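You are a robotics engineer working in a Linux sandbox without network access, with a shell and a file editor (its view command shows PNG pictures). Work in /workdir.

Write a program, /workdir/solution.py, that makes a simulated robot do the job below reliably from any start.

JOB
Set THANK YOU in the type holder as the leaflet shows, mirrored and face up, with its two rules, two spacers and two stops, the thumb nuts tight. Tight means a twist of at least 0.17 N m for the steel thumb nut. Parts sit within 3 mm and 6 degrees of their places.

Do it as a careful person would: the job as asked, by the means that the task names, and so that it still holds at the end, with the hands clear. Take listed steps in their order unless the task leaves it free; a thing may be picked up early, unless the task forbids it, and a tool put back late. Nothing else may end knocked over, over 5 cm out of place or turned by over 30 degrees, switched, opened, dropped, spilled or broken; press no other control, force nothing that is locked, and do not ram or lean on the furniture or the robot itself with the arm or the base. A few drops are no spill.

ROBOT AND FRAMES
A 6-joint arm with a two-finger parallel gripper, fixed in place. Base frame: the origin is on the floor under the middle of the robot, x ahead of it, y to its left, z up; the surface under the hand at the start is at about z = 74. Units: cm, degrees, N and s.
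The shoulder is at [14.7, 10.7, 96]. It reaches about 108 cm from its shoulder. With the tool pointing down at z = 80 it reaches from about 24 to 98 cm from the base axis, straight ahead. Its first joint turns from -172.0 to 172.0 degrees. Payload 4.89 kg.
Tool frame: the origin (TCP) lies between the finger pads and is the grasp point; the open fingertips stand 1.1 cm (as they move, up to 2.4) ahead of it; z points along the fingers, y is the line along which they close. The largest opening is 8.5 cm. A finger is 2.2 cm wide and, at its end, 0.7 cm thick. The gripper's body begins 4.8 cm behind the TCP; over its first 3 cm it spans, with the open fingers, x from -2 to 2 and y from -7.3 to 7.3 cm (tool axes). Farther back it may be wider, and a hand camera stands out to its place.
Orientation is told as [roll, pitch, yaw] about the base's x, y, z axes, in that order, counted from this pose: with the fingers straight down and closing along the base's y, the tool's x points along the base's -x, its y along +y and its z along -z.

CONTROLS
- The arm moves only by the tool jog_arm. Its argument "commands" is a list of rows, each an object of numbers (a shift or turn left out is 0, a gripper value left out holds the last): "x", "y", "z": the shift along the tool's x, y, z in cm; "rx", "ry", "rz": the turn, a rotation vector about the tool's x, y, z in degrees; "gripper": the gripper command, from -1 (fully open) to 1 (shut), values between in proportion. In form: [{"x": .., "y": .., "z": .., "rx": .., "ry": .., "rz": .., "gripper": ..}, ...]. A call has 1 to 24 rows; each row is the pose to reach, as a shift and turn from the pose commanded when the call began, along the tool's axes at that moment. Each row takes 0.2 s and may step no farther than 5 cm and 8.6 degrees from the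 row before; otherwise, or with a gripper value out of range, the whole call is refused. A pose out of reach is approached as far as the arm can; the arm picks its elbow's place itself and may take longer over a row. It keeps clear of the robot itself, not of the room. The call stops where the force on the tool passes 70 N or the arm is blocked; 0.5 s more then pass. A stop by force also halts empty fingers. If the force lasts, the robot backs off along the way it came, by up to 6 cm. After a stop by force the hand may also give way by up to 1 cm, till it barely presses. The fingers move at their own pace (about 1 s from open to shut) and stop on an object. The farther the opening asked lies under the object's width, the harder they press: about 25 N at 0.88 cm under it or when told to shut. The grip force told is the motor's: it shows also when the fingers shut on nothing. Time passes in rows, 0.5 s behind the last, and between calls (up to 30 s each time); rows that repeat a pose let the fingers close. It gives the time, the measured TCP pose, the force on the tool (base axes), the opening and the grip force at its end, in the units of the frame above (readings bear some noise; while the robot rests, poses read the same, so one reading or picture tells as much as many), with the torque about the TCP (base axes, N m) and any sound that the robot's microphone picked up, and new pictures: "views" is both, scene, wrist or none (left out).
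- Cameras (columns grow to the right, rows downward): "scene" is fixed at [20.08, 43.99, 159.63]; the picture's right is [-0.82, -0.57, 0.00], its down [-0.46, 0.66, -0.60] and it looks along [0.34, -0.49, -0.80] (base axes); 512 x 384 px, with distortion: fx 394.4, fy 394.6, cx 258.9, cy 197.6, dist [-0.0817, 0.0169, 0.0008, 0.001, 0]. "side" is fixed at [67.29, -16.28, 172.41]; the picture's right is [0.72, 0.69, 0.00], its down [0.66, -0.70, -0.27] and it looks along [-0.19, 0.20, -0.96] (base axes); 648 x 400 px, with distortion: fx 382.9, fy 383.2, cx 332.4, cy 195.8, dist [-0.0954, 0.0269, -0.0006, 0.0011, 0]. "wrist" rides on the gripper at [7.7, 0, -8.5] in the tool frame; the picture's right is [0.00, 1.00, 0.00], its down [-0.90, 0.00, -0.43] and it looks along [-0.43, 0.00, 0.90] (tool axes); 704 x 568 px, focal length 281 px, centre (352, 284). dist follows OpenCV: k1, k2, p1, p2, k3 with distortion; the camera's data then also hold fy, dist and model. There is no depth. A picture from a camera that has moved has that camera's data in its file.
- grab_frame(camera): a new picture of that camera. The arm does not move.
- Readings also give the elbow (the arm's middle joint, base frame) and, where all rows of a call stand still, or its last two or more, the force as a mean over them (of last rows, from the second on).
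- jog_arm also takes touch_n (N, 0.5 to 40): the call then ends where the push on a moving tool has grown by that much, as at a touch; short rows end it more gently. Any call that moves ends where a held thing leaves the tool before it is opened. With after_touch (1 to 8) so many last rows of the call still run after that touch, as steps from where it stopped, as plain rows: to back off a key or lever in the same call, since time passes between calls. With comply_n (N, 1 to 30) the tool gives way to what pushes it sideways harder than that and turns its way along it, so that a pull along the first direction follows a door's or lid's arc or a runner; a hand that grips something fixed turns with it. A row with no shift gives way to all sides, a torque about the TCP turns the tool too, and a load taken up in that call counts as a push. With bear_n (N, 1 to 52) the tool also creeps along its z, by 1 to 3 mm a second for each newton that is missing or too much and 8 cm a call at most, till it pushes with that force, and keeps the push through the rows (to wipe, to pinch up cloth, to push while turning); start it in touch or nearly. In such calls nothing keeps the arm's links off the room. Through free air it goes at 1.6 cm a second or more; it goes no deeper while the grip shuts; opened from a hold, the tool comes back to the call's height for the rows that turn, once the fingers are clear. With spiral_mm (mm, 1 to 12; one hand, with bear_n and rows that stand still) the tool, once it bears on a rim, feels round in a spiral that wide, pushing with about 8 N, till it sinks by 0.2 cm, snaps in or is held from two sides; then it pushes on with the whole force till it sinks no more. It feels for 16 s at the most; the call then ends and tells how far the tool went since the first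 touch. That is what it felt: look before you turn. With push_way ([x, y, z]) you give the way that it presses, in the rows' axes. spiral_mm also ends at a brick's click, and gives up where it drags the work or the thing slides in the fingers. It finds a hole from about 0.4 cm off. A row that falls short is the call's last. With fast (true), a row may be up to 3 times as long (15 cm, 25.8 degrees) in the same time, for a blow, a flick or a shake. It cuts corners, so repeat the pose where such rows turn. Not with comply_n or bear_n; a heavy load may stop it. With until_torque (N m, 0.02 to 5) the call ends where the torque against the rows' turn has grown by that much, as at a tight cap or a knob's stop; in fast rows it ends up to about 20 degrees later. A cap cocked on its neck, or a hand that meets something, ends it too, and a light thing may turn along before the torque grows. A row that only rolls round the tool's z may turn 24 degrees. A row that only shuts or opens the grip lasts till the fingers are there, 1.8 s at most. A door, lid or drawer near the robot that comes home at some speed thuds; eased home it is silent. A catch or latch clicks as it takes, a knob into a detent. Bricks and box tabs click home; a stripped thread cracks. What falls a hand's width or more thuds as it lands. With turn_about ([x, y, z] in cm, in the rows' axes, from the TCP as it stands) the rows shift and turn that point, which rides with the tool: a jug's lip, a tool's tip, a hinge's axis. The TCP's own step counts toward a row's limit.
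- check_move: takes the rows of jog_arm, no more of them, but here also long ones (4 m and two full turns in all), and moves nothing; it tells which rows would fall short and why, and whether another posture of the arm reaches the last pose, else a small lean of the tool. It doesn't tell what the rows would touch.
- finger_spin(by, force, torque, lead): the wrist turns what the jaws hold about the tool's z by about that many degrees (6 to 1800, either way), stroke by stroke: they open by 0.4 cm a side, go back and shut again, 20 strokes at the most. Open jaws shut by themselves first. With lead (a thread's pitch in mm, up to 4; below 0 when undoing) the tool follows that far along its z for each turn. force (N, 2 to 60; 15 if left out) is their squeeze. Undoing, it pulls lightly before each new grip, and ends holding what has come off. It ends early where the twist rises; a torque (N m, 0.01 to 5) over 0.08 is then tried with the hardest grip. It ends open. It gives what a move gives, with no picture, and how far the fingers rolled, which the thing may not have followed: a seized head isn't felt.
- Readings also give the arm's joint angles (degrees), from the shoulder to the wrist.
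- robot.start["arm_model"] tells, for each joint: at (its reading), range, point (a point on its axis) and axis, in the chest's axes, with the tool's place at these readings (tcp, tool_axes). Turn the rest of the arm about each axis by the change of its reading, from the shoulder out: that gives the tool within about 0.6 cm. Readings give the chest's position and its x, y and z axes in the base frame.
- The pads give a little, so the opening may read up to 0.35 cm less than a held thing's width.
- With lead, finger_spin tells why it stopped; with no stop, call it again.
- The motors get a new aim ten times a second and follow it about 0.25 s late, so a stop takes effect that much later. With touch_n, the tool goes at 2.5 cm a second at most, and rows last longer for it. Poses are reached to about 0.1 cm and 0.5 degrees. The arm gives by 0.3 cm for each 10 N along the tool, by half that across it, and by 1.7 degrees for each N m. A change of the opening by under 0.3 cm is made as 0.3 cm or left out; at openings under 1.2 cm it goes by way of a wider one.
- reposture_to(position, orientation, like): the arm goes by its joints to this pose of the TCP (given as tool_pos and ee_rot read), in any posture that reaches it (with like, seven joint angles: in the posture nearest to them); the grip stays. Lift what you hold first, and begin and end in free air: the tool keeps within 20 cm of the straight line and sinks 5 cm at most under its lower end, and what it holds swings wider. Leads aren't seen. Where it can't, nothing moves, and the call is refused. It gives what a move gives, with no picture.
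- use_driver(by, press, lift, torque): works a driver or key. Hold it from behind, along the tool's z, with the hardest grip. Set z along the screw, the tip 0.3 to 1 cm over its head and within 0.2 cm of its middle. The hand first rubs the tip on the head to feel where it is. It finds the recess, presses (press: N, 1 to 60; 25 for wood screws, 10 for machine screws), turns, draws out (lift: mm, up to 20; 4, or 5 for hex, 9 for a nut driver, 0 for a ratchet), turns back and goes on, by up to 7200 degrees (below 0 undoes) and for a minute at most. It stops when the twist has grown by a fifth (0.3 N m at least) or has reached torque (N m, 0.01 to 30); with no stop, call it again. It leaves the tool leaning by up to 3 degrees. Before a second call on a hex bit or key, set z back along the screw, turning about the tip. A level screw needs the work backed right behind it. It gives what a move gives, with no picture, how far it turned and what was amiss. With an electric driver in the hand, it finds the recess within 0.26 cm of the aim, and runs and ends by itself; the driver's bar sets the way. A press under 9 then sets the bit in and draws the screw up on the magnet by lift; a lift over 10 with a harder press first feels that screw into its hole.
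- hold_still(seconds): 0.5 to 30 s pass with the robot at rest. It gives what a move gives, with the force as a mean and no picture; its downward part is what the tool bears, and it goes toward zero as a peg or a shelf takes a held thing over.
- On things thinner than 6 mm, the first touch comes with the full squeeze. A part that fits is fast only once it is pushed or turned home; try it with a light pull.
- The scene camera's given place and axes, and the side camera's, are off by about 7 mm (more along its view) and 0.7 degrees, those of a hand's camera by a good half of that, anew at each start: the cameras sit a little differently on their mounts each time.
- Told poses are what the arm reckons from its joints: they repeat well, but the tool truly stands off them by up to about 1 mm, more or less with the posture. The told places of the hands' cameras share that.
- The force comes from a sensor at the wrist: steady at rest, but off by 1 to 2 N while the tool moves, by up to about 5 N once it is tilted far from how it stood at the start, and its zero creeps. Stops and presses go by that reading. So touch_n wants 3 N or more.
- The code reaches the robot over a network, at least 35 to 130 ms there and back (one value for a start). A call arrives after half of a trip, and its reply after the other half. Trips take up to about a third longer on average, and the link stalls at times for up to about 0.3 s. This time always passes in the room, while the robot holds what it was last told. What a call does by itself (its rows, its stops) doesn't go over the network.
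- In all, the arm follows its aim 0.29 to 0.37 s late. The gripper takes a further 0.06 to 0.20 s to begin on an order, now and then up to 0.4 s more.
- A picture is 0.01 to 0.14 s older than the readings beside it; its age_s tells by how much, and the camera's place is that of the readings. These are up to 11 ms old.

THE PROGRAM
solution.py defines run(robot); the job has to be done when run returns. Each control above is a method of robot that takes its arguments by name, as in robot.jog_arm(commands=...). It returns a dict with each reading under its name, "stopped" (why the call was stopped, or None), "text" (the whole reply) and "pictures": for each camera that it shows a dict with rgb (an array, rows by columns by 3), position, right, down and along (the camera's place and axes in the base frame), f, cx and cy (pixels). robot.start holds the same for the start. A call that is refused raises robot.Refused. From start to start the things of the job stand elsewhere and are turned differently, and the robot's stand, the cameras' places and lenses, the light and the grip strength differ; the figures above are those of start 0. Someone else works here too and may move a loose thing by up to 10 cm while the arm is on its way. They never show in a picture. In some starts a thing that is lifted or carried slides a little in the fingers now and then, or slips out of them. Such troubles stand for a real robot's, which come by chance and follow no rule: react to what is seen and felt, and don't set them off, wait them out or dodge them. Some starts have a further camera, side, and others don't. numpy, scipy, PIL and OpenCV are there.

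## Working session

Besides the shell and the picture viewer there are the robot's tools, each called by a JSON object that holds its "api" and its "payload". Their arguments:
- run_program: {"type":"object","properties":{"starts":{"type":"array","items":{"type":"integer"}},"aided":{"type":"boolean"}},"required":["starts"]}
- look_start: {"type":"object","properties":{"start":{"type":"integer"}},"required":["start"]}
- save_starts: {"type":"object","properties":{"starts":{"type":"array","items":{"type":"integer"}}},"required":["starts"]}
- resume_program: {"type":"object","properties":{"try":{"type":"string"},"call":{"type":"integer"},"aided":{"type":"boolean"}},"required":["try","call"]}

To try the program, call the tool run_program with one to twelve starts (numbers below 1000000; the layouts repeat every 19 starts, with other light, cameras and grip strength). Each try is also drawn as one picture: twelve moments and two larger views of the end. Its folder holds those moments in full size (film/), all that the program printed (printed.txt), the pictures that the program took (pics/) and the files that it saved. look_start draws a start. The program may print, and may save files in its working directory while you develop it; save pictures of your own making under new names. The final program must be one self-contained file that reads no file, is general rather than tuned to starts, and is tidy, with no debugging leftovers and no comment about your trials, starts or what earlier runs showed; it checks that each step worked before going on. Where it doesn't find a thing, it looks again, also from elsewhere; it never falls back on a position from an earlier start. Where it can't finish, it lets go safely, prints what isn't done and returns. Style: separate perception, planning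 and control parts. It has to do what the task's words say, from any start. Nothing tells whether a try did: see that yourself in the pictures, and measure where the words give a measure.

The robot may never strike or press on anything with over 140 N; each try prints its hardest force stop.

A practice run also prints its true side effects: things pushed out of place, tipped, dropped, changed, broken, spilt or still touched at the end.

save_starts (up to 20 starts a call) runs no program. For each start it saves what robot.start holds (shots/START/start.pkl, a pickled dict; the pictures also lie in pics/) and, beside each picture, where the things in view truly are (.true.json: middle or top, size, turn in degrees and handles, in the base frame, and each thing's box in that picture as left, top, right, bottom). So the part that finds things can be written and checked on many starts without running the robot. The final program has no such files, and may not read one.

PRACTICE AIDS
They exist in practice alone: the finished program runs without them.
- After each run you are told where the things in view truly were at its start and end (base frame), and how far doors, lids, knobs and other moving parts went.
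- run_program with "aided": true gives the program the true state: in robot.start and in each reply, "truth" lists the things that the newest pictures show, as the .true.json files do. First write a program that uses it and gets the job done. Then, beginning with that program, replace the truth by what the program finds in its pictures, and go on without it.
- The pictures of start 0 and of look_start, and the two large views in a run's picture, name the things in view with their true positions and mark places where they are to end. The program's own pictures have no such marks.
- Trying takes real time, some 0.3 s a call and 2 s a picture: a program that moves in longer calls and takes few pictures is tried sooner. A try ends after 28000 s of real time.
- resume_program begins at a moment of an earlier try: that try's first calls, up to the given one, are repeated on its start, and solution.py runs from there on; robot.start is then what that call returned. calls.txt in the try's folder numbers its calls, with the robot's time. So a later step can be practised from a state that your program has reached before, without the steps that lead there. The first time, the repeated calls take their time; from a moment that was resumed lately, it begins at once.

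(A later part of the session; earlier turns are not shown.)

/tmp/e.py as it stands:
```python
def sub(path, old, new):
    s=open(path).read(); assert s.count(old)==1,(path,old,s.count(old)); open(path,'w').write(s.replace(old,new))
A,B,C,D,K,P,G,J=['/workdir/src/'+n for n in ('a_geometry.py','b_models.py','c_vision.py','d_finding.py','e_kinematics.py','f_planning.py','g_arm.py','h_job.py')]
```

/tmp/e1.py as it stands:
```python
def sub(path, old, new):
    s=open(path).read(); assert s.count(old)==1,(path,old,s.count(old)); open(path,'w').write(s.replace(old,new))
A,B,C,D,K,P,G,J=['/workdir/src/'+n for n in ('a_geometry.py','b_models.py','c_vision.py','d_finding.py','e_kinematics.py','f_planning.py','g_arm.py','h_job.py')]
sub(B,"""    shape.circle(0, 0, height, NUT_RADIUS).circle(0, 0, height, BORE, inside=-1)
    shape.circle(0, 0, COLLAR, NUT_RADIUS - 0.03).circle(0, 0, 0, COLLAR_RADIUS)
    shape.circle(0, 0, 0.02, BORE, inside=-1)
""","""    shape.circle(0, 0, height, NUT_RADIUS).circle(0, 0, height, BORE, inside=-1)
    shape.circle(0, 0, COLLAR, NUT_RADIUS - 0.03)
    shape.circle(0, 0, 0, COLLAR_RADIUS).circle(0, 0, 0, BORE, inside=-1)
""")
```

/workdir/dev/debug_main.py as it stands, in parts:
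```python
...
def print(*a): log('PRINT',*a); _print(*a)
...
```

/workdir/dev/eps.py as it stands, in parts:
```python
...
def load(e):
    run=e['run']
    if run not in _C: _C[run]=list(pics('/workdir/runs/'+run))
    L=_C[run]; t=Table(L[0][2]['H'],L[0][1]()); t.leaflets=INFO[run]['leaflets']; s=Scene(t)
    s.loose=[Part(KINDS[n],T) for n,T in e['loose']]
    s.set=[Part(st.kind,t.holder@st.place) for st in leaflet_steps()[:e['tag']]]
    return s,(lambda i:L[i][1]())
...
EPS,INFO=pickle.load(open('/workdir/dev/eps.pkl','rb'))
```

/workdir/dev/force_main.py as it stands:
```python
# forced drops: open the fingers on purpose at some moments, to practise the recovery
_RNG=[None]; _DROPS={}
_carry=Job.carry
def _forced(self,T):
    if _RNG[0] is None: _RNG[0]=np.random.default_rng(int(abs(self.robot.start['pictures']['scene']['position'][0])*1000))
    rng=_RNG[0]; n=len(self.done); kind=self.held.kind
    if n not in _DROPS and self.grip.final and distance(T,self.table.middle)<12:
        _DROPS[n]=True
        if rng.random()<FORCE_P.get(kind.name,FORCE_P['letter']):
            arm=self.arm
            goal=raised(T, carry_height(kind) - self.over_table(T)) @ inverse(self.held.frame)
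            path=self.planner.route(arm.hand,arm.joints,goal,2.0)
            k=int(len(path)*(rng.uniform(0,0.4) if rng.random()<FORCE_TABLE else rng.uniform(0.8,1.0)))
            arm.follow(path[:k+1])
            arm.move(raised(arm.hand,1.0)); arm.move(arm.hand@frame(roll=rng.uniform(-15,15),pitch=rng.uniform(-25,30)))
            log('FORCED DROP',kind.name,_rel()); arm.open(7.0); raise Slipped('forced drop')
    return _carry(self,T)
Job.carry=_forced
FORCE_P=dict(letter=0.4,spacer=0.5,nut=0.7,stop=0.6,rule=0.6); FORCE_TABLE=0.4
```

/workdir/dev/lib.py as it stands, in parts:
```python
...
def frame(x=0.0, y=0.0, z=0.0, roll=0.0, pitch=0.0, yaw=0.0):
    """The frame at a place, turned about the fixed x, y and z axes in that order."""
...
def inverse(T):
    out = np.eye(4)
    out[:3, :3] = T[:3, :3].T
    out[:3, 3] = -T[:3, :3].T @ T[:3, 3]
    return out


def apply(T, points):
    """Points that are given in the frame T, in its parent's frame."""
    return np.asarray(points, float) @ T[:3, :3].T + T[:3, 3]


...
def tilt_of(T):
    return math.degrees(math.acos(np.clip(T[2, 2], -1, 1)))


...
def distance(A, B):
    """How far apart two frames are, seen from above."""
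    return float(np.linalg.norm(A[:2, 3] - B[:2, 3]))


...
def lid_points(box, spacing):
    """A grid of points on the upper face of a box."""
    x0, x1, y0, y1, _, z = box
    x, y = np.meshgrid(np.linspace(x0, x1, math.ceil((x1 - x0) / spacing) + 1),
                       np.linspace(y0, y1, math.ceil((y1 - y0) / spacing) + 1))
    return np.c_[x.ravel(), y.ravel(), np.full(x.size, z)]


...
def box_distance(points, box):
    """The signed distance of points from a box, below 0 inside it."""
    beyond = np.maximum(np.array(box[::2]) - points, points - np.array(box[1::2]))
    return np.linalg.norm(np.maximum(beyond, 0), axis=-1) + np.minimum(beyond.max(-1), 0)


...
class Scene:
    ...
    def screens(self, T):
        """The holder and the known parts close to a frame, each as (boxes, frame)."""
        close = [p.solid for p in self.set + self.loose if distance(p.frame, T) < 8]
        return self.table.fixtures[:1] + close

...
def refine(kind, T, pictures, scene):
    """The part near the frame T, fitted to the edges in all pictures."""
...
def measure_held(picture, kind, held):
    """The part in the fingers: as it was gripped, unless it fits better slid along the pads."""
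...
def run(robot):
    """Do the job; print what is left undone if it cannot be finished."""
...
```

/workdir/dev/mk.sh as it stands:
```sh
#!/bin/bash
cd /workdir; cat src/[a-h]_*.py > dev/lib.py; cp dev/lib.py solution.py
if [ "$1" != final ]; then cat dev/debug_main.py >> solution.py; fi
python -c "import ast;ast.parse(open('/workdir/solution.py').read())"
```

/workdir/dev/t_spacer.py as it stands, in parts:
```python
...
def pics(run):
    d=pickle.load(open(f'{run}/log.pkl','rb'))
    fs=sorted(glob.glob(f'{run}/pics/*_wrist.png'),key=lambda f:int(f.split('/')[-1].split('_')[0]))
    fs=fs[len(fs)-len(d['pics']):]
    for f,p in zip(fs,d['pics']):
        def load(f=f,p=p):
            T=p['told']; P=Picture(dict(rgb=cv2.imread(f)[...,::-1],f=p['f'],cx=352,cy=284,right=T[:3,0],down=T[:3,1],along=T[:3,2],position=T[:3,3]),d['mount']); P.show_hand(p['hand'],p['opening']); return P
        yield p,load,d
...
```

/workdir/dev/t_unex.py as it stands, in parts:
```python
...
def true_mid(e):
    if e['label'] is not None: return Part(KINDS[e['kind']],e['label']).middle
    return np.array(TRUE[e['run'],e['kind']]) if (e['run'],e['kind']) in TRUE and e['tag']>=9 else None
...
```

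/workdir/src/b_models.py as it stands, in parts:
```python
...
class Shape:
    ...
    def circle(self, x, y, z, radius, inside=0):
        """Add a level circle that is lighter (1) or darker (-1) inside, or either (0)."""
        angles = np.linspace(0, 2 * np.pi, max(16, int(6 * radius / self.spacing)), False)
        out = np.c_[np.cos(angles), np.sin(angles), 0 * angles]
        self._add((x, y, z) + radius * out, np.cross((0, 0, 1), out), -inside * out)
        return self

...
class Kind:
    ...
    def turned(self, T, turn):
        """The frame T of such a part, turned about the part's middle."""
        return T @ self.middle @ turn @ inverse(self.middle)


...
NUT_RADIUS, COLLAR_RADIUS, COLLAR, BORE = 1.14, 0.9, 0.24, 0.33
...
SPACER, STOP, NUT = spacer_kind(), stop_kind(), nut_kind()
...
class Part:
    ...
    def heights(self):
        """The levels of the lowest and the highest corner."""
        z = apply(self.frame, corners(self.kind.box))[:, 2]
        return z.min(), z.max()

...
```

View /tmp/v.png

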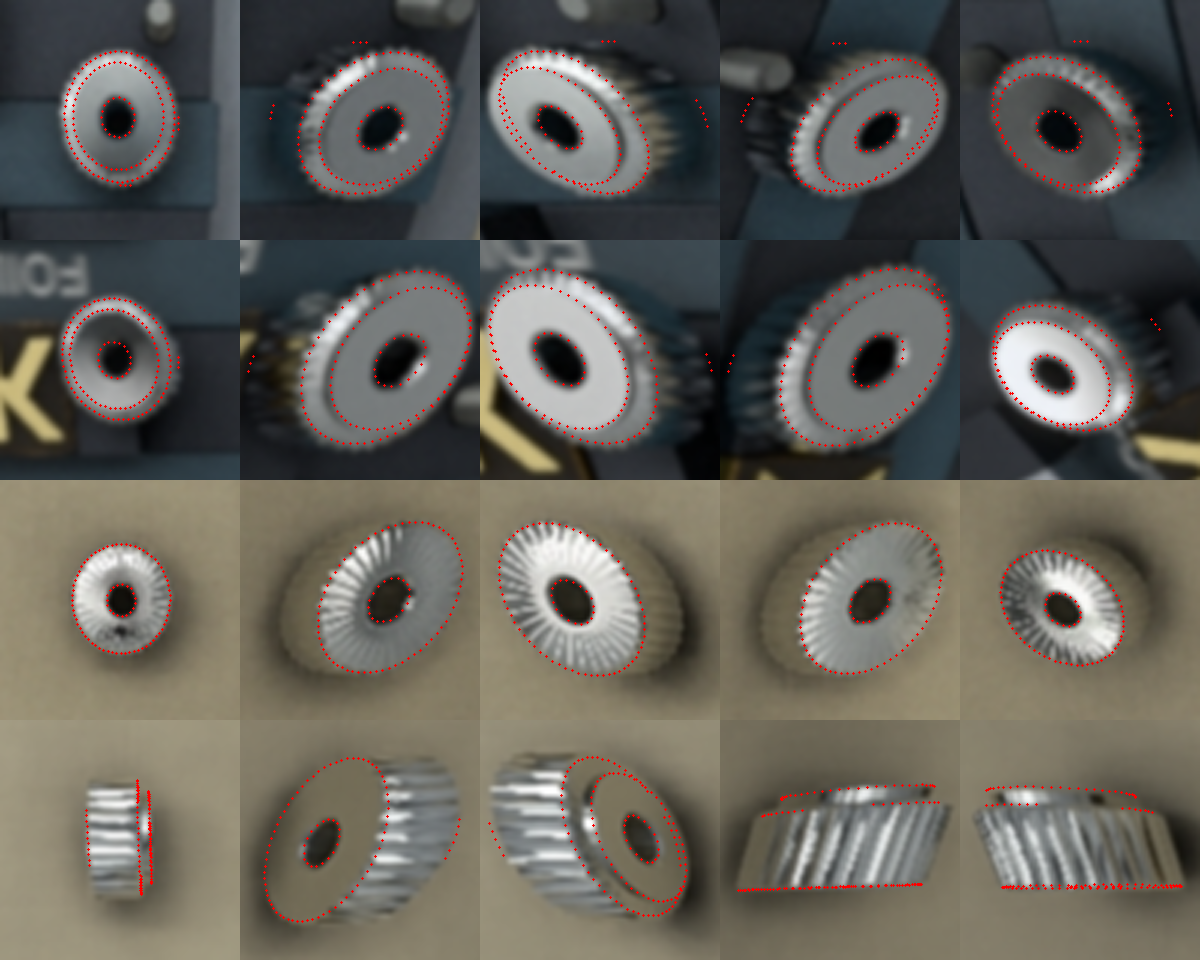

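```bash
cd /workdir/dev; cat > t_flip.py <<'E'
from t_unex import *
WRONG=(70,301,29)
def gap_of(sc,part):
    gap=part.heights[0]-sc.table.z
    for boxes,T in sc.screens(part.frame):
        for box in boxes:
            lid=apply(inverse(part.frame)@T,lid_points(box,0.5)); gap=min(gap,box_distance(lid,part.kind.box).min())
    return gap
def one(n):
    cv2.setNumThreads(1); e=EPS[n]; m=true_mid(e)
    if e['kind']!='nut' or e['label'] is None: return None
    ls=[l for l in e['locs'] if l['mid'] is not None and np.linalg.norm(l['mid']-m)<0.4]
    if not ls: return None
    sc,pic=load(e); P=[pic(i) for i in ls[0]['pics']]; out=[]; L=e['label']
    if n in WRONG: L=NUT.turned(L,frame(roll=180))
    best=lambda T:max([refine(NUT,T@frame(z=dz),P,sc) for dz in (-0.24,0,0.24)],key=lambda f:(f[0].quality-0.4)*f[1])
    a,ca=best(L); b,cb=best(NUT.turned(L,frame(roll=180)))
    return n,e['run'],e['tag'],round(tilt_of(L)),a.quality,ca,gap_of(sc,a),b.quality,cb,gap_of(sc,b),(a.quality-0.4)*ca-(b.quality-0.4)*cb
if __name__=='__main__':
  for k in (1,2,3):
    if k>1: NUT.shape.circle(0,0,0,BORE,inside=-1).circle(0,0,1.3,BORE,inside=-1)
    with mp.Pool(2) as pool: R=[r for r in pool.map(one,range(len(EPS)),4) if r]
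    for lo,hi in ((0,45),(45,135),(135,181)):
        X=sorted([r for r in R if lo<=r[3]<hi],key=lambda r:r[-1]); print(lo,len(X),[round(r[-1]) for r in X][:20])
        for r in X[:2]: print('   %d %s %d tilt %d q%.2f/%d gap %.2f flipped q%.2f/%d gap %.2f margin %.0f'%r)
E
time OMP_NUM_THREADS=1 python t_flip.py
```

```text
0 37 [7, 9, 29, 32, 33, 35, 36, 46, 53, 55, 56, 62, 63, 64, 67, 67, 69, 70, 72, 73]
   13 021_start27 13 tilt 3 q0.66/435 gap -0.07 flipped q0.60/516 gap 0.14 margin 7
   8 021_start25 13 tilt 3 q0.69/435 gap -0.03 flipped q0.63/516 gap 0.22 margin 9
45 30 [17, 19, 69, 73, 75, 75, 77, 78, 82, 83, 85, 87, 94, 97, 99, 102, 103, 105, 110, 113]
   124 026_start17 13 tilt 81 q0.51/512 gap -0.18 flipped q0.47/515 gap -0.02 margin 17
   277 029_start11 13 tilt 124 q0.46/563 gap -0.41 flipped q0.43/507 gap -0.36 margin 19
135 20 [6, 7, 43, 59, 62, 70, 71, 72, 72, 79, 81, 82, 96, 103, 106, 109, 110, 112, 113, 116]
   338 029_start5 12 tilt 174 q0.61/495 gap -0.04 flipped q0.63/435 gap -0.19 margin 6
   301 029_start14 12 tilt 179 q0.60/507 gap 0.03 flipped q0.61/435 gap -0.18 margin 7
0 37 [53, 75, 80, 83, 86, 88, 90, 94, 99, 101, 110, 111, 111, 117, 117, 117, 119, 120, 120, 124]
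   13 021_start27 13 tilt 3 q0.67/530 gap -0.07 flipped q0.55/629 gap -0.10 margin 53
   280 029_start11 13 tilt 3 q0.74/530 gap -0.05 flipped q0.57/630 gap 0.17 margin 75
45 30 [12, 18, 65, 71, 74, 75, 76, 77, 79, 86, 88, 97, 97, 99, 99, 103, 105, 105, 109, 115]
   124 026_start17 13 tilt 81 q0.47/590 gap -0.17 flipped q0.45/592 gap -0.00 margin 12
   277 029_start11 13 tilt 124 q0.42/657 gap -0.41 flipped q0.39/602 gap -0.35 margin 18
135 20 [41, 61, 74, 76, 86, 88, 90, 91, 92, 100, 103, 106, 110, 111, 112, 124, 136, 140, 141, 143]
   301 029_start14 12 tilt 179 q0.61/600 gap 0.00 flipped q0.56/530 gap -0.17 margin 41
   338 029_start5 12 tilt 174 q0.63/586 gap -0.04 flipped q0.54/530 gap -0.19 margin 61
0 37 [61, 74, 78, 80, 83, 90, 95, 97, 101, 102, 103, 106, 107, 108, 113, 114, 115, 116, 119, 119]
   13 021_start27 13 tilt 3 q0.68/625 gap -0.06 flipped q0.56/721 gap -0.11 margin 61
   280 029_start11 13 tilt 3 q0.75/625 gap -0.03 flipped q0.60/710 gap -0.09 margin 74
45 30 [7, 20, 61, 62, 62, 77, 79, 79, 84, 87, 90, 95, 95, 97, 100, 101, 103, 108, 108, 109]
   124 026_start17 13 tilt 81 q0.46/666 gap -0.16 flipped q0.45/668 gap 0.00 margin 7
   277 029_start11 13 tilt 124 q0.41/748 gap -0.40 flipped q0.38/698 gap -0.34 margin 20
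135 20 [68, 74, 75, 76, 82, 90, 91, 92, 101, 104, 105, 110, 116, 122, 131, 132, 140, 143, 148, 152]
   301 029_start14 12 tilt 179 q0.61/698 gap 0.04 flipped q0.52/628 gap -0.15 margin 68
   261 028_start33 13 tilt 179 q0.78/660 gap -0.13 flipped q0.68/636 gap -0.29 margin 74
real	0m38.188s
user	1m11.289s
sys	0m2.299s
```

```bash
cd /workdir; cp dev/lib.py dev/lib_old.py; cat /tmp/e.py - > /tmp/e1.py <<'E'
sub(B,'''    def circle(self, x, y, z, radius, inside=0):
        """Add a level circle that is lighter (1) or darker (-1) inside, or either (0)."""
        angles = np.linspace(0, 2 * np.pi, max(16, int(6 * radius / self.spacing)), False)
''','''    def circle(self, x, y, z, radius, inside=0, count=16):
        """Add a level circle that is lighter (1) or darker (-1) inside, or either (0)."""
        angles = np.linspace(0, 2 * np.pi, max(count, int(6 * radius / self.spacing)), False)
''')
sub(B,'''    """A round steel head on a low collar."""''','''    """A round steel head on a low collar. The level of the bore's mouth tells which side is up."""''')
sub(B,"circle(0, 0, height, BORE, inside=-1)","circle(0, 0, height, BORE, inside=-1, count=40)")
sub(B,"circle(0, 0, 0, BORE, inside=-1)","circle(0, 0, 0, BORE, inside=-1, count=40)")
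E
python /tmp/e1.py; bash dev/mk.sh; awk 'length>100' src/*.py; cd dev; cat > t_heldnut.py <<'E'
from t_spacer import *
import lib_old,multiprocessing as mp
def one(run):
    cv2.setNumThreads(1); out=[]
    try: L=list(pics(run))
    except Exception: return out
    for p,load,d in L:
        if p['held'] and p['held'][0]=='nut':
            P=load(); a=measure_held(P,NUT,p['held'][1]); b=lib_old.measure_held(P,lib_old.NUT,p['held'][1])
            out.append((a.quality,b.quality,distance(a.frame,b.frame),run[-11:],p['tag']))
    return out
with mp.Pool(2) as pool: R=[x for r in pool.map(one,sorted(glob.glob('/workdir/runs/02[1-9]_*'))) for x in r]
X=np.array([r[:3] for r in R]); print(len(X),np.round(np.percentile(X,[0,5,50,95,100],axis=0),3))
for r in sorted(R)[:6]+sorted(R,key=lambda r:-r[2])[:6]: print('%.2f %.2f %.3f %s %d'%r)
E
OMP_NUM_THREADS=1 python t_heldnut.py
```

```text
59 [[0.371 0.397 0.   ]
 [0.594 0.626 0.001]
 [0.678 0.687 0.004]
 [0.8   0.768 0.052]
 [0.9   0.855 0.172]]
0.37 0.40 0.172 026_start13 12
0.57 0.69 0.083 021_start25 13
0.58 0.64 0.050 029_start11 13
0.60 0.62 0.024 028_start30 12
0.61 0.65 0.001 028_start33 13
0.62 0.51 0.005 029_start14 12
0.37 0.40 0.172 026_start13 12
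0.57 0.69 0.083 021_start25 13
0.64 0.64 0.068 026_start11 13
0.58 0.64 0.050 029_start11 13
0.63 0.65 0.044 026_start13 12
0.60 0.62 0.024 028_start30 12
```

```bash
cd /workdir/dev; time OMP_NUM_THREADS=1 timeout 570 python t_loc2.py "e['kind']=='nut' and (l['mid'] is not None and np.linalg.norm(l['mid']-m)<0.4 or (on and n%3==0))" /tmp/r2.pkl | grep -v "new q0\.[0-3]"; cd ..; bash dev/mk.sh; cat dev/force_main.py >> solution.py
```

```text
99 good 85 old good 89
good q/fill nu0.51/0.50 nu0.53/0.26 nu0.54/0.46 nu0.55/0.42 nu0.56/0.31 nu0.56/0.41 nu0.58/0.30 nu0.58/0.41 nu0.59/0.43 nu0.59/0.46 nu0.60/0.44 nu0.60/0.45 nu0.60/0.56 nu0.61/0.31 nu0.61/0.34 nu0.62/0.28 nu0.62/0.40 nu0.63/0.34 nu0.63/0.46 nu0.64/0.46 nu0.64/0.36 nu0.67/0.42 nu0.67/0.48 nu0.67/0.38 nu0.67/0.30
low fill nu0.53/0.26 nu0.62/0.28 nu0.67/0.30 nu0.58/0.30 nu0.56/0.31 nu0.61/0.31 nu0.69/0.32 nu0.68/0.32 nu0.61/0.34 nu0.72/0.34 nu0.63/0.34 nu0.68/0.34 nu0.64/0.36 nu0.79/0.37 nu0.72/0.37
70.0 nut off 3.7 old q0.68 d0.0 new q0.73 d0.2 tilt 174 fill 0.41
92.2 nut off 5.4 old q0.52 d0.0 new q0.42 d0.5 tilt 16 fill 0.36
124.1 nut off 2.9 old q0.49 d0.0 new q0.44 d0.1 tilt 17 fill 0.34
147.2 nut off 6.5 old q0.70 d6.6 new q0.45 d0.8 tilt 0 fill 0.33
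156.2 nut off 5.3 old q0.50 d4.8 new q0.46 d0.8 tilt 0 fill 0.33
277.0 nut off 0.1 old q0.48 d0.0 new q0.42 d0.4 tilt 54 fill 0.29
301.0 nut off 0.5 old q0.61 d0.0 new q0.63 d0.2 tilt 179 fill 0.51
real	4m8.641s
user	7m48.788s
sys	0m15.223s
```

{"api": "run_program", "payload": {"starts": [5,14,2,8]}}

```text
start 5: the program ran to its end; ended at 1978 s after 862 calls; force stops 0; side effects: none; picture: runs/030_start5/film.png
truly, at the start (base frame, cm): brass letter t middle [67.0, 33.0, 75.2], turned -14.0 degrees; brass letter h middle [68.6, 26.0, 75.2], turned 10.0 degrees; brass letter a middle [52.7, 42.3, 75.2], turned -109.0 degrees; brass letter n middle [67.3, 40.3, 75.2], turned -34.0 degrees; brass letter k middle [41.1, 19.0, 75.2], turned -133.0 degrees; blank spacer middle [71.1, -13.4, 75.0], turned 33.0 degrees; brass letter y middle [76.2, 35.1, 75.2], turned 147.0 degrees; brass letter o middle [48.4, 13.5, 75.2], turned -175.0 degrees; brass letter u middle [46.2, 20.0, 75.2], turned 33.0 degrees; blank spacer middle [59.5, -27.2, 75.0], turned 67.0 degrees; brass rule middle [55.3, 17.3, 75.2], turned -113.0 degrees; line stop middle [60.1, -9.1, 75.0], turned 84.0 degrees; brass rule middle [71.9, -24.3, 75.2], turned -145.0 degrees; line stop middle [49.5, -10.8, 75.0], turned 125.0 degrees; steel thumb nut middle [87.5, -25.0, 74.6], turned -76.0 degrees; steel thumb nut middle [68.3, -7.9, 74.6], turned 35.0 degrees
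truly, at the end (base frame, cm): brass letter t middle [69.3, -0.7, 75.8], turned -90.0 degrees; brass letter h middle [69.3, 1.2, 75.8], turned -90.0 degrees; brass letter a middle [69.3, 3.3, 75.8], turned -90.0 degrees; brass letter n middle [69.3, 5.5, 75.8], turned 90.0 degrees; brass letter k middle [69.3, 7.5, 75.8], turned -90.0 degrees; blank spacer middle [64.7, -0.6, 75.6], turned -90.0 degrees; brass letter y middle [64.7, 1.4, 75.8], turned -90.0 degrees; brass letter o middle [64.7, 3.5, 75.8], turned -90.0 degrees; brass letter u middle [64.7, 5.6, 75.8], turned -90.0 degrees; blank spacer middle [64.7, 7.5, 75.6], turned -90.0 degrees; brass rule middle [73.2, 3.5, 75.8], turned -90.0 degrees; line stop middle [69.3, 11.5, 75.6], turned -90.0 degrees; brass rule middle [60.7, 3.5, 75.8], turned -90.0 degrees; line stop middle [64.7, 11.5, 75.6], turned -90.0 degrees; steel thumb nut middle [64.7, 13.3, 76.1], turned -101.0 degrees; steel thumb nut middle [69.3, 13.3, 76.1], turned 41.0 degrees
A of line 1: forced drop
N of line 1: forced drop
N of line 1: the N could not be grasped where it lay
K of line 1: the part slipped out of the fingers
K of line 1: the K could not be grasped where it lay
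spacer of line 2: forced drop
O of line 2: forced drop
spacer of line 2: forced drop
stop of line 2: forced drop
nut of line 1: forced drop
nut of line 2: forced drop
nut of line 2: the nut could not be grasped where it lay
nut of line 2: the nut could not be grasped where it lay
nut of line 2: the part slipped out of the fingers
rule of line 1: forced drop
rule of line 1: the part slipped out of the fingers
rule of line 1: the part slipped out of the fingers
THANK YOU is set.

start 14: the program ran to its end; ended at 1798 s after 793 calls; force stops 0; side effects: none; picture: runs/030_start14/film.png
truly, at the start (base frame, cm): brass letter t middle [47.9, -9.1, 75.2], turned -60.0 degrees; brass letter h middle [47.9, 2.3, 75.2], turned -125.0 degrees; brass letter a middle [72.2, 17.5, 75.2], turned -91.0 degrees; brass letter n middle [54.9, -8.3, 75.2], turned -56.0 degrees; brass letter k middle [75.9, 28.2, 75.2], turned -54.0 degrees; blank spacer middle [71.8, -22.7, 75.0], turned -71.0 degrees; brass letter y middle [52.8, 5.8, 75.2], turned 126.0 degrees; brass letter o middle [76.7, 1.3, 75.2], turned -85.0 degrees; brass letter u middle [62.6, 9.3, 75.2], turned -106.0 degrees; blank spacer middle [64.8, -24.4, 75.0], turned 45.0 degrees; brass rule middle [61.4, -47.9, 75.2], turned 31.0 degrees; line stop middle [44.7, -24.9, 75.0], turned -169.0 degrees; brass rule middle [73.8, -32.4, 75.2], turned 25.0 degrees; line stop middle [56.6, -27.2, 75.0], turned -166.0 degrees; steel thumb nut middle [76.5, -17.7, 74.6], turned -154.0 degrees; steel thumb nut middle [87.3, -46.4, 74.6], turned 103.0 degrees
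truly, at the end (base frame, cm): brass letter t middle [69.3, -15.7, 75.8], turned -90.0 degrees; brass letter h middle [69.3, -13.8, 75.8], turned 90.0 degrees; brass letter a middle [69.3, -11.7, 75.8], turned -90.0 degrees; brass letter n middle [69.3, -9.5, 75.8], turned -90.0 degrees; brass letter k middle [69.3, -7.5, 75.8], turned -90.0 degrees; blank spacer middle [64.7, -15.6, 75.6], turned -90.0 degrees; brass letter y middle [64.7, -13.6, 75.8], turned -90.0 degrees; brass letter o middle [64.7, -11.5, 75.8], turned -90.0 degrees; brass letter u middle [64.7, -9.5, 75.8], turned -90.0 degrees; blank spacer middle [64.7, -7.6, 75.6], turned 90.0 degrees; brass rule middle [60.7, -11.6, 75.8], turned -90.0 degrees; line stop middle [64.7, -3.6, 75.6], turned -90.0 degrees; brass rule middle [73.2, -11.6, 75.8], turned 90.0 degrees; line stop middle [69.3, -3.5, 75.6], turned -90.0 degrees; steel thumb nut middle [69.3, -1.7, 76.1], turned 120.0 degrees; steel thumb nut middle [64.7, -1.7, 76.1], turned 139.0 degrees
H of line 1: the part slipped out of the fingers
H of line 1: the fingers missed the H
A of line 1: forced drop
N of line 1: forced drop
spacer of line 2: forced drop
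O of line 2: forced drop
U of line 2: the part slipped out of the fingers
U of line 2: the part slipped out of the fingers
spacer of line 2: forced drop
stop of line 1: forced drop
nut of line 1: forced drop
nut of line 2: forced drop
rule of line 1: the part slipped out of the fingers
rule of line 1: forced drop
rule of line 2: forced drop
THANK YOU is set.

start 2: the program ran to its end; ended at 1932 s after 841 calls; force stops 0; side effects: none; picture: runs/030_start2/film.png
truly, at the start (base frame, cm): brass letter t middle [86.7, 2.2, 75.2], turned 103.0 degrees; brass letter h middle [84.5, -5.6, 75.2], turned 2.0 degrees; brass letter a middle [80.8, 7.3, 75.2], turned -129.0 degrees; brass letter n middle [92.3, 3.3, 75.2], turned 67.0 degrees; brass letter k middle [69.7, 9.8, 75.2], turned 135.0 degrees; blank spacer middle [69.1, -44.7, 75.0], turned 150.0 degrees; brass letter y middle [59.5, -8.1, 75.2], turned 142.0 degrees; brass letter o middle [76.0, 12.8, 75.2], turned 87.0 degrees; brass letter u middle [78.0, -3.6, 75.2], turned -118.0 degrees; blank spacer middle [79.9, -35.7, 75.0], turned 102.0 degrees; brass rule middle [59.5, -20.0, 75.2], turned -15.0 degrees; line stop middle [64.6, -36.4, 75.0], turned -100.0 degrees; brass rule middle [77.6, -51.0, 75.2], turned -128.0 degrees; line stop middle [60.5, -26.0, 75.0], turned 32.0 degrees; steel thumb nut middle [73.0, -63.2, 74.6], turned -37.0 degrees; steel thumb nut middle [70.7, -39.4, 74.6], turned -14.0 degrees
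truly, at the end (base frame, cm): brass letter t middle [79.3, -30.7, 75.8], turned -90.0 degrees; brass letter h middle [79.3, -28.8, 75.8], turned 90.0 degrees; brass letter a middle [79.3, -26.7, 75.8], turned -90.0 degrees; brass letter n middle [79.3, -24.5, 75.8], turned 90.0 degrees; brass letter k middle [79.3, -22.5, 75.8], turned -90.0 degrees; blank spacer middle [74.7, -22.5, 75.6], turned -90.0 degrees; brass letter y middle [74.7, -28.6, 75.8], turned -90.0 degrees; brass letter o middle [74.7, -26.5, 75.8], turned 90.0 degrees; brass letter u middle [74.7, -24.4, 75.8], turned -90.0 degrees; blank spacer middle [74.7, -30.6, 75.6], turned -90.0 degrees; brass rule middle [83.3, -26.6, 75.8], turned 90.0 degrees; line stop middle [74.7, -18.4, 75.6], turned -90.0 degrees; brass rule middle [70.7, -26.6, 75.8], turned 90.0 degrees; line stop middle [79.3, -18.5, 75.6], turned -90.0 degrees; steel thumb nut middle [74.7, -16.7, 76.1], turned -30.0 degrees; steel thumb nut middle [79.3, -16.6, 76.1], turned -30.0 degrees
T of line 1: forced drop
H of line 1: forced drop
A of line 1: forced drop
N of line 1: forced drop
K of line 1: forced drop
spacer of line 2: forced drop
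stop of line 1: forced drop
nut of line 1: forced drop
nut of line 2: forced drop
rule of line 1: forced drop
rule of line 2: forced drop
THANK YOU is set.

start 8: the program ran to its end; ended at 1470 s after 632 calls; force stops 0; side effects: none; picture: runs/030_start8/film.png
truly, at the start (base frame, cm): brass letter t middle [66.0, -23.2, 75.2], turned -2.0 degrees; brass letter h middle [70.6, 13.3, 75.2], turned 55.0 degrees; brass letter a middle [68.4, 7.0, 75.2], turned -107.0 degrees; brass letter n middle [80.1, 28.1, 75.2], turned 90.0 degrees; brass letter k middle [92.6, 17.7, 75.2], turned 24.0 degrees; blank spacer middle [84.8, -34.5, 75.0], turned -42.0 degrees; brass letter y middle [70.8, 22.1, 75.2], turned -146.0 degrees; brass letter o middle [58.2, 12.4, 75.2], turned 180.0 degrees; brass letter u middle [61.5, -24.3, 75.2], turned 129.0 degrees; blank spacer middle [94.3, -44.9, 75.0], turned -128.0 degrees; brass rule middle [72.4, -38.2, 75.2], turned 12.0 degrees; line stop middle [75.0, -29.8, 75.0], turned -3.0 degrees; brass rule middle [55.9, 4.1, 75.2], turned -124.0 degrees; line stop middle [51.7, -14.9, 75.0], turned -159.0 degrees; steel thumb nut middle [82.5, -25.8, 74.6], turned -132.0 degrees; steel thumb nut middle [84.3, -16.8, 74.6], turned 98.0 degrees
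truly, at the end (base frame, cm): brass letter t middle [74.3, -15.7, 75.8], turned -90.0 degrees; brass letter h middle [74.3, -13.8, 75.8], turned -90.0 degrees; brass letter a middle [74.3, -11.7, 75.8], turned -90.0 degrees; brass letter n middle [74.3, -9.5, 75.8], turned 90.0 degrees; brass letter k middle [74.3, -7.4, 75.8], turned -90.0 degrees; blank spacer middle [69.7, -15.6, 75.6], turned -90.0 degrees; brass letter y middle [69.7, -13.6, 75.8], turned -90.0 degrees; brass letter o middle [69.7, -11.5, 75.8], turned 90.0 degrees; brass letter u middle [69.7, -9.4, 75.8], turned -90.0 degrees; blank spacer middle [69.7, -7.5, 75.6], turned -90.0 degrees; brass rule middle [65.7, -11.6, 75.8], turned 90.0 degrees; line stop middle [69.7, -3.5, 75.6], turned -90.0 degrees; brass rule middle [78.3, -11.5, 75.8], turned -90.0 degrees; line stop middle [74.3, -3.5, 75.6], turned -90.0 degrees; steel thumb nut middle [69.7, -1.7, 76.1], turned -116.0 degrees; steel thumb nut middle [74.3, -1.7, 76.1], turned 70.0 degrees
H of line 1: forced drop
H of line 1: the part slipped out of the fingers
A of line 1: forced drop
A of line 1: the part slipped out of the fingers
O of line 2: forced drop
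spacer of line 2: forced drop
stop of line 1: forced drop
stop of line 2: forced drop
nut of line 1: the part slipped out of the fingers
rule of line 2: the part slipped out of the fingers
THANK YOU is set.
```

```bash
cd /workdir; cp -r src src_bak4; bash dev/mk.sh final; python dev/lint.py; awk 'length>100' solution.py; wc -l solution.py; grep -n -i "print(\|open(\|pickle\|debug\|truth\|start [0-9]\|run [0-9]\|trial" solution.py; cat src/a_geometry.py; sed -n 1,66p src/c_vision.py; sed -n 166,230p src/c_vision.py; cat src/e_kinematics.py
```

```text
unused def run
shadows turned matrix
shadows centred_box length
shadows line length
shadows outline length
UNDEFINED top self
UNDEFINED top box
UNDEFINED top inside
UNDEFINED top x0
UNDEFINED top x1
UNDEFINED top y0
UNDEFINED top y1
UNDEFINED top _
UNDEFINED top z
shadows type_kind name
shadows type_kind length
shadows genexpr k
shadows metal name
shadows backed_off length
shadows spot_holder name
shadows pick name
dups []
no doc ['inverse', 'yaw_of', 'tilt_of', 'raised', 'centred_box', 'arc', 'gripper_boxes', 'hand_boxes', 'disc', 'rectangle', '_add', 'visible_from', 'box', 'middle', 'half', 'solid', 'middle', 'eye', 'moved', '_paint', 'middle', 'z', 'fixtures', 'on_holder', 'fitted', 'note_clutter', 'forget', 'moved', 'moved', 'best', 'radius', 'hover', '_read', '_call', 'move', 'rise', 'open', 'grab', 'held_frame', 'lift', 'misfit', 'gone', 'crowding', 'rank', 'upright', 'before_leaflets', 'free']
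2193 solution.py
1691:    def open(self, opening):
1956:        arm.open(min(arm.opening + gap, FULL_OPENING))
2145:                print(f"{step}: {trouble}")
2160:            arm.open(min(arm.opening + 0.8, FULL_OPENING))
2179:            print("The hand may not be clear:", trouble)
2181:        print("Not done: " + "; ".join(left) if left else "THANK YOU is set.")
2192:        print(f"Stopped ({type(error).__name__}): {error}")
"""Set THANK YOU in the foil type holder, in the order that its leaflet shows.

Lengths are in cm, angles in degrees, forces in N. A frame is a 4 x 4 matrix. The frame
of a part has its origin in the middle of its underside and z up. The hand frame lies at
the TCP: x points away from the wrist camera, y is the line of closing, z points up the arm.
"""
import functools
import itertools
import math
import re
from dataclasses import dataclass

import cv2
import numpy as np
from scipy import ndimage
from scipy.spatial.transform import Rotation


class Trouble(Exception):
    """A step did not work out."""


class Slipped(Trouble):
    """The held part has left the fingers."""


class Missing(Trouble):
    """A part is nowhere to be seen."""


# ======================================================================================
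# Geometry
# ======================================================================================

def frame(x=0.0, y=0.0, z=0.0, roll=0.0, pitch=0.0, yaw=0.0):
    """The frame at a place, turned about the fixed x, y and z axes in that order."""
    a, b, c = math.radians(roll), math.radians(pitch), math.radians(yaw)
    sa, ca, sb, cb, sc, cc = (math.sin(a), math.cos(a), math.sin(b), math.cos(b),
                              math.sin(c), math.cos(c))
    return np.array([[cc * cb, cc * sb * sa - sc * ca, cc * sb * ca + sc * sa, x],
                     [sc * cb, sc * sb * sa + cc * ca, sc * sb * ca - cc * sa, y],
                     [-sb, cb * sa, cb * ca, z],
                     [0.0, 0.0, 0.0, 1.0]])


def coordinates(T):
    """x, y, z, roll, pitch, yaw of a frame: the inverse of frame()."""
    turn = (math.atan2(T[2, 1], T[2, 2]), -math.asin(np.clip(T[2, 0], -1, 1)),
            math.atan2(T[1, 0], T[0, 0]))
    return np.r_[T[:3, 3], np.degrees(turn)]


def inverse(T):
    out = np.eye(4)
    out[:3, :3] = T[:3, :3].T
    out[:3, 3] = -T[:3, :3].T @ T[:3, 3]
    return out


def apply(T, points):
    """Points that are given in the frame T, in its parent's frame."""
    return np.asarray(points, float) @ T[:3, :3].T + T[:3, 3]


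def yaw_of(T):
    return math.degrees(math.atan2(T[1, 0], T[0, 0]))


def wrap(angle, period=360.0):
    """The equal angle that is nearest to 0."""
    return (angle + period / 2) % period - period / 2


def tilt_of(T):
    return math.degrees(math.acos(np.clip(T[2, 2], -1, 1)))


def raised(T, height):
    return frame(z=height) @ T


def distance(A, B):
    """How far apart two frames are, seen from above."""
    return float(np.linalg.norm(A[:2, 3] - B[:2, 3]))


def turned(matrix):
    """The frame of a rotation matrix."""
    T = np.eye(4)
    T[:3, :3] = matrix
    return T


QUARTER_TURNS = [turned(np.round(matrix)) for matrix in Rotation.create_group("O").as_matrix()]


def corners(box):
    """The corners of a box (x0, x1, y0, y1, z0, z1)."""
    return np.array([(x, y, z) for x in box[0:2] for y in box[2:4] for z in box[4:6]], float)


def lid_points(box, spacing):
    """A grid of points on the upper face of a box."""
    x0, x1, y0, y1, _, z = box
    x, y = np.meshgrid(np.linspace(x0, x1, math.ceil((x1 - x0) / spacing) + 1),
                       np.linspace(y0, y1, math.ceil((y1 - y0) / spacing) + 1))
    return np.c_[x.ravel(), y.ravel(), np.full(x.size, z)]


def centred_box(length, width, top, bottom=0.0):
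    return (-length / 2, length / 2, -width / 2, width / 2, bottom, top)


def mirrored_boxes(box):
    """A box and its mirror image across y = 0."""
    x0, x1, y0, y1, z0, z1 = box
    return [box, (x0, x1, -y1, -y0, z0, z1)]


def arc(x, y, radius, start=0.0, end=360.0, steps=24):
    angles = np.radians(np.linspace(start, end, steps + 1))
    return [(x + radius * math.cos(a), y + radius * math.sin(a)) for a in angles]


def box_distance(points, box):
    """The signed distance of points from a box, below 0 inside it."""
    beyond = np.maximum(np.array(box[::2]) - points, points - np.array(box[1::2]))
    return np.linalg.norm(np.maximum(beyond, 0), axis=-1) + np.minimum(beyond.max(-1), 0)


def in_view(points, eye, boxes):
    """Which points an eye sees past some boxes."""
    ray = eye - points
    ray[np.abs(ray) < 1e-9] = 1e-9
    boxes = np.array(boxes)[:, None]
    near, far = (boxes[..., ::2] + 0.01 - points) / ray, (boxes[..., 1::2] - 0.01 - points) / ray
    enter, leave = np.minimum(near, far).max(-1), np.maximum(near, far).min(-1)
    return ((enter >= leave) | (leave <= 0)).all(0)


# ======================================================================================
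# Perception: pictures and model fitting
# ======================================================================================

class Picture:
    """One picture with its camera. `mount` corrects the camera's told frame."""

    def __init__(self, data, mount=np.eye(4)):
        self.rgb = np.ascontiguousarray(data["rgb"][:, :, :3])
        self.smooth = cv2.GaussianBlur(self.rgb.astype(np.float32), (0, 0), 0.6)
        self.focal = np.array([data["f"], data.get("fy", data["f"])])
        self.centre = np.array([data["cx"], data["cy"]]) - 0.5
        self.distortion = data.get("dist")
        u, _, vt = np.linalg.svd(np.c_[data["right"], data["down"], data["along"]])
        self.told = np.eye(4)
        self.told[:3, :3], self.told[:3, 3] = u @ vt, data["position"]
        self.camera = self.told @ mount
        self.hidden = np.zeros(self.rgb.shape[:2], np.uint8)

    def show_hand(self, hand, opening, margin=3):
        """Note how the hand stood, and hide the gripper."""
        self.hand, self.opening = hand, opening
        self.hidden = self.cover([(gripper_boxes(opening), hand)], margin)

    @property
    def eye(self):
        return self.camera[:3, 3]

    def lens(self, points):
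        """The pixels of points that are given in the camera's frame."""
        p = points[..., :2] / np.maximum(points[..., 2:], 0.3)
        if self.distortion is not None:
            k1, k2, p1, p2, k3 = self.distortion
            p = np.clip(p, -1.5, 1.5)
            x, y = p[..., 0], p[..., 1]
            r = x * x + y * y
            gain = 1 + r * (k1 + r * (k2 + r * k3))
            p = np.stack([x * gain + 2 * p1 * x * y + p2 * (r + 2 * x * x),
                          y * gain + 2 * p2 * x * y + p1 * (r + 2 * y * y)], -1)
        return self.centre + self.focal * p

    def project(self, points):
        """The pixels of points that are given in the base frame."""
        return self.lens(apply(inverse(self.camera), points))

    def cover(self, things, margin=2):
        """A mask of the pixels that things, as (boxes, frame), take up."""
        mask = np.zeros_like(self.hidden)
        for boxes, T in things:
            for box in boxes:
                pixels = np.clip(self.project(apply(T, corners(box))), -2e4, 2e4)
                cv2.fillConvexPoly(mask, cv2.convexHull(np.round(pixels).astype(np.int32)), 1)
        return cv2.dilate(mask, np.ones((2 * margin + 1,) * 2, np.uint8))

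    @staticmethod
    def sample(image, pixels):
        """The values of an image at a grid of pixels, 0 outside it."""
        pixels = pixels.astype(np.float32)
        return cv2.remap(image, pixels[..., 0], pixels[..., 1], cv2.INTER_LINEAR)

    def plan_pixels(self, T, half_x, half_y, step):
        """The pixels of a grid in the xy plane of a frame; rows grow with y, columns with x."""
        nx, ny = round(half_x / step), round(half_y / step)
        x, y = np.meshgrid(np.arange(-nx, nx + 1) * step, np.arange(-ny, ny + 1) * step)
        return self.project(apply(T, np.stack([x, y, 0 * x], -1)))

def slid(T, x):
    """The frame T, shifted by x[0], x[1] and turned about the vertical by x[2]."""
    return frame(*(T[:3, 3] + (x[0], x[1], 0)), yaw=x[2]) @ frame(*-T[:3, 3]) @ T


def blueness(rgb):
    """How much bluer than red the pixels are, whatever their brightness."""
    rgb = np.asarray(rgb, np.float32) + 6
    return np.log(rgb[..., 2] / rgb[..., 0])


def guess_holder(picture, centre, half, step, table_z, yaws):
    """The best match of the holder's plan in a square of the table: (score, frame)."""
    pixels = picture.plan_pixels(frame(*centre, table_z + RAIL_Z), half, half, step)
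    known = picture.sample(np.float32(picture.hidden == 0), pixels) > 0.5
    plan = cv2.GaussianBlur(picture.sample(blueness(picture.smooth), pixels), (0, 0), 0.7)
    if known.sum() < 100:
        return 0.0, None
    plan[~known] = np.percentile(plan[known], 20)
    reach = round(14 / step)
    x, y = np.meshgrid(*[np.arange(-reach, reach + 1) * step] * 2)
    best = 0.0, None
    for yaw in yaws:
        points = apply(HOLDER_MIDDLE @ frame(yaw=-yaw), np.stack([x, y, 0 * x], -1))
        model = np.zeros(x.shape, np.float32)
        for box in HOLDER.boxes:
            inside = box_distance(points + (0, 0, 0.1), box) < 0
            model[inside] = np.maximum(model[inside], 1.0 if box[5] == RAIL_Z else 0.5)
        model = cv2.GaussianBlur(model, (0, 0), 0.9)
        near = np.float32(box_distance(points, HOLDER.boxes[0]) < 2.5)
        model = (model - model[near > 0].mean()) * near
        count = near.sum()
        product = cv2.matchTemplate(plan, model, cv2.TM_CCORR)
        mean = cv2.matchTemplate(plan, near, cv2.TM_CCORR) / count
        variance = cv2.matchTemplate(plan * plan, near, cv2.TM_CCORR) / count - mean ** 2
        score = product / np.sqrt((model ** 2).sum() * count * (np.maximum(variance, 0) + 0.005))
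        _, top, _, place = cv2.minMaxLoc(score)
        if top > best[0]:
            middle = centre + (np.array(place) + reach - round(half / step)) * step
            best = top, frame(*middle, table_z, yaw=yaw) @ inverse(HOLDER_MIDDLE)
    return best


def first_estimate(pictures, guesses):
    """The camera's mount and the holder's frame, from where each picture puts the holder."""
    middles = np.array([coordinates(T @ HOLDER_MIDDLE) for T in guesses])
    rows = np.vstack([np.c_[np.eye(2), -p.told[:2, :3]] for p in pictures] + [0.2 * np.eye(5)[2:]])
    x = np.linalg.lstsq(rows, np.r_[middles[:, :2].ravel(), 0, 0, 0], rcond=None)[0]
    yaw = middles[0, 5] + np.mean(wrap(middles[:, 5] - middles[0, 5]))
    return frame(*x[2:]), frame(*x[:2], middles[0, 2], yaw=yaw) @ inverse(HOLDER_MIDDLE)


def calibrate(pictures, mount, holder):
    """The mount and the holder's frame that fit all pictures best, and the fit's support."""
    def moved(x):
        return holder @ HOLDER_MIDDLE @ frame(*x[6:9], yaw=x[9]) @ inverse(HOLDER_MIDDLE)

    sightings = [Sighting(p, HOLDER, lambda x, p=p: inverse(p.told @ frame(*x[:6])) @ moved(x))
                 for p in pictures]
    result = fit(sightings, np.r_[coordinates(mount), 0, 0, 0, 0], [0.5] * 6 + [2, 2, 0.5, 5],
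                 (8, 6, 4, 3, 2, 1.5, 1.5))
    return frame(*result.x[:6]), moved(result.x), result.support


# ======================================================================================
# Planning: what the arm reaches
# ======================================================================================

HAND_TO_TOOL = np.diag([-1.0, 1.0, -1.0, 1.0])


class Kinematics:
    """The arm's chain of joints, as the robot describes it at the start."""

    def __init__(self, start):
        model = start["arm_model"]
        chest = np.eye(4)
        chest[:3, :3], chest[:3, 3] = np.transpose(start["chest axes"]), start["chest position"]
        self.moving = [i for i, axis in enumerate(model["axis"]) if any(axis)]
        self.home = np.array(model["at"], float)[self.moving]
        self.limits = np.array(model["range"], float)[self.moving]
        self.points = apply(chest, model["point"])[self.moving]
        self.axes = (np.array(model["axis"]) @ chest[:3, :3].T)[self.moving]
        self.axes /= np.linalg.norm(self.axes, axis=1, keepdims=True)
        self.hand = frame(*start["tool_pos"], *start["ee_rot"])
        self.column = self.points[0, :2]
        self.margins = np.array([5.0, 5.0, 12.0, 5.0, 5.0, 6.0])

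    def bearing(self, point):
        """The direction of a point as seen from the first joint."""
        return math.degrees(math.atan2(point[1] - self.column[1], point[0] - self.column[0]))

    def radius(self, point):
        return math.dist(point[:2], self.column)

    def _forward(self, joints):
        """The hand's frame, and the joints' places and axes."""
        angles = np.radians(joints - self.home)
        turns = Rotation.from_rotvec(self.axes * angles[:, None]).as_matrix()
        T, points, axes = np.eye(4), [], []
        for turn, point, axis in zip(turns, self.points, self.axes):
            points.append(apply(T, point))
            axes.append(T[:3, :3] @ axis)
            step = np.eye(4)
            step[:3, :3], step[:3, 3] = turn, point - turn @ point
            T = T @ step
        T = T @ self.hand
        return T, np.array(points), np.array(axes)

    def wrist(self, joints):
        """The places of the two joints that bend the wrist."""
        return self._forward(joints)[1][-3:-1]

    def joints(self, hand):
        """The joint angles that put the hand at a frame with room to spare, or None."""
        swing = wrap(self.bearing(hand[:3, 3]) - self.bearing(self.hand[:3, 3]))
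        joints = self.home + (swing, 0, 0, 0, 0, swing - yaw_of(hand) + yaw_of(self.hand))
        for _ in range(25):
            T, points, axes = self._forward(joints)
            slopes = np.c_[np.cross(axes, T[:3, 3] - points), 30 * axes].T
            turn = Rotation.from_matrix(hand[:3, :3] @ T[:3, :3].T).as_rotvec()
            error = np.r_[hand[:3, 3] - T[:3, 3], 30 * turn]
            if np.abs(error).max() < 0.05:
                joints[-1] = wrap(joints[-1])
                inside = np.minimum(joints - self.limits[:, 0], self.limits[:, 1] - joints)
                return joints if (inside >= self.margins).all() else None
            damped = slopes.T @ slopes + 0.5 * np.eye(6)
            step = np.degrees(np.linalg.solve(damped, slopes.T @ error))
            joints = joints + step * min(1.0, 20 / np.abs(step).max())
        return None

    def _polar(self, hand, joints):
        """Radius, bearing, height and angles; the yaw counts on as the wrist is wound."""
        place, change = coordinates(hand), joints - self.home
        rough = yaw_of(self.hand) + change[0] - change[-1]
        yaw = rough + wrap(place[5] - rough)
        return np.r_[self.radius(place), self.bearing(place), place[2:5], yaw]

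    def path(self, hand, joints, waypoints, shift):
        """Frames from the hand through waypoints, swinging round the column, `shift` apart."""
        path, last = [], self._polar(hand, joints)
        for T in waypoints:
            reached = self.joints(T)
            joints = joints if reached is None else reached
            change = self._polar(T, joints) - last
            swing = math.radians(change[1]) * max(last[0], last[0] + change[0])
            turn = math.hypot(np.abs(change[3:5]).sum(), change[5])
            count = math.ceil(max(0.1, math.hypot(change[0], change[2], swing) / shift, turn / 8.0))
            for _ in range(count):
                last = last + change / count
                path.append(frame(*self.column + last[0] * frame(yaw=last[1])[:2, 0], *last[2:]))
        return path
```

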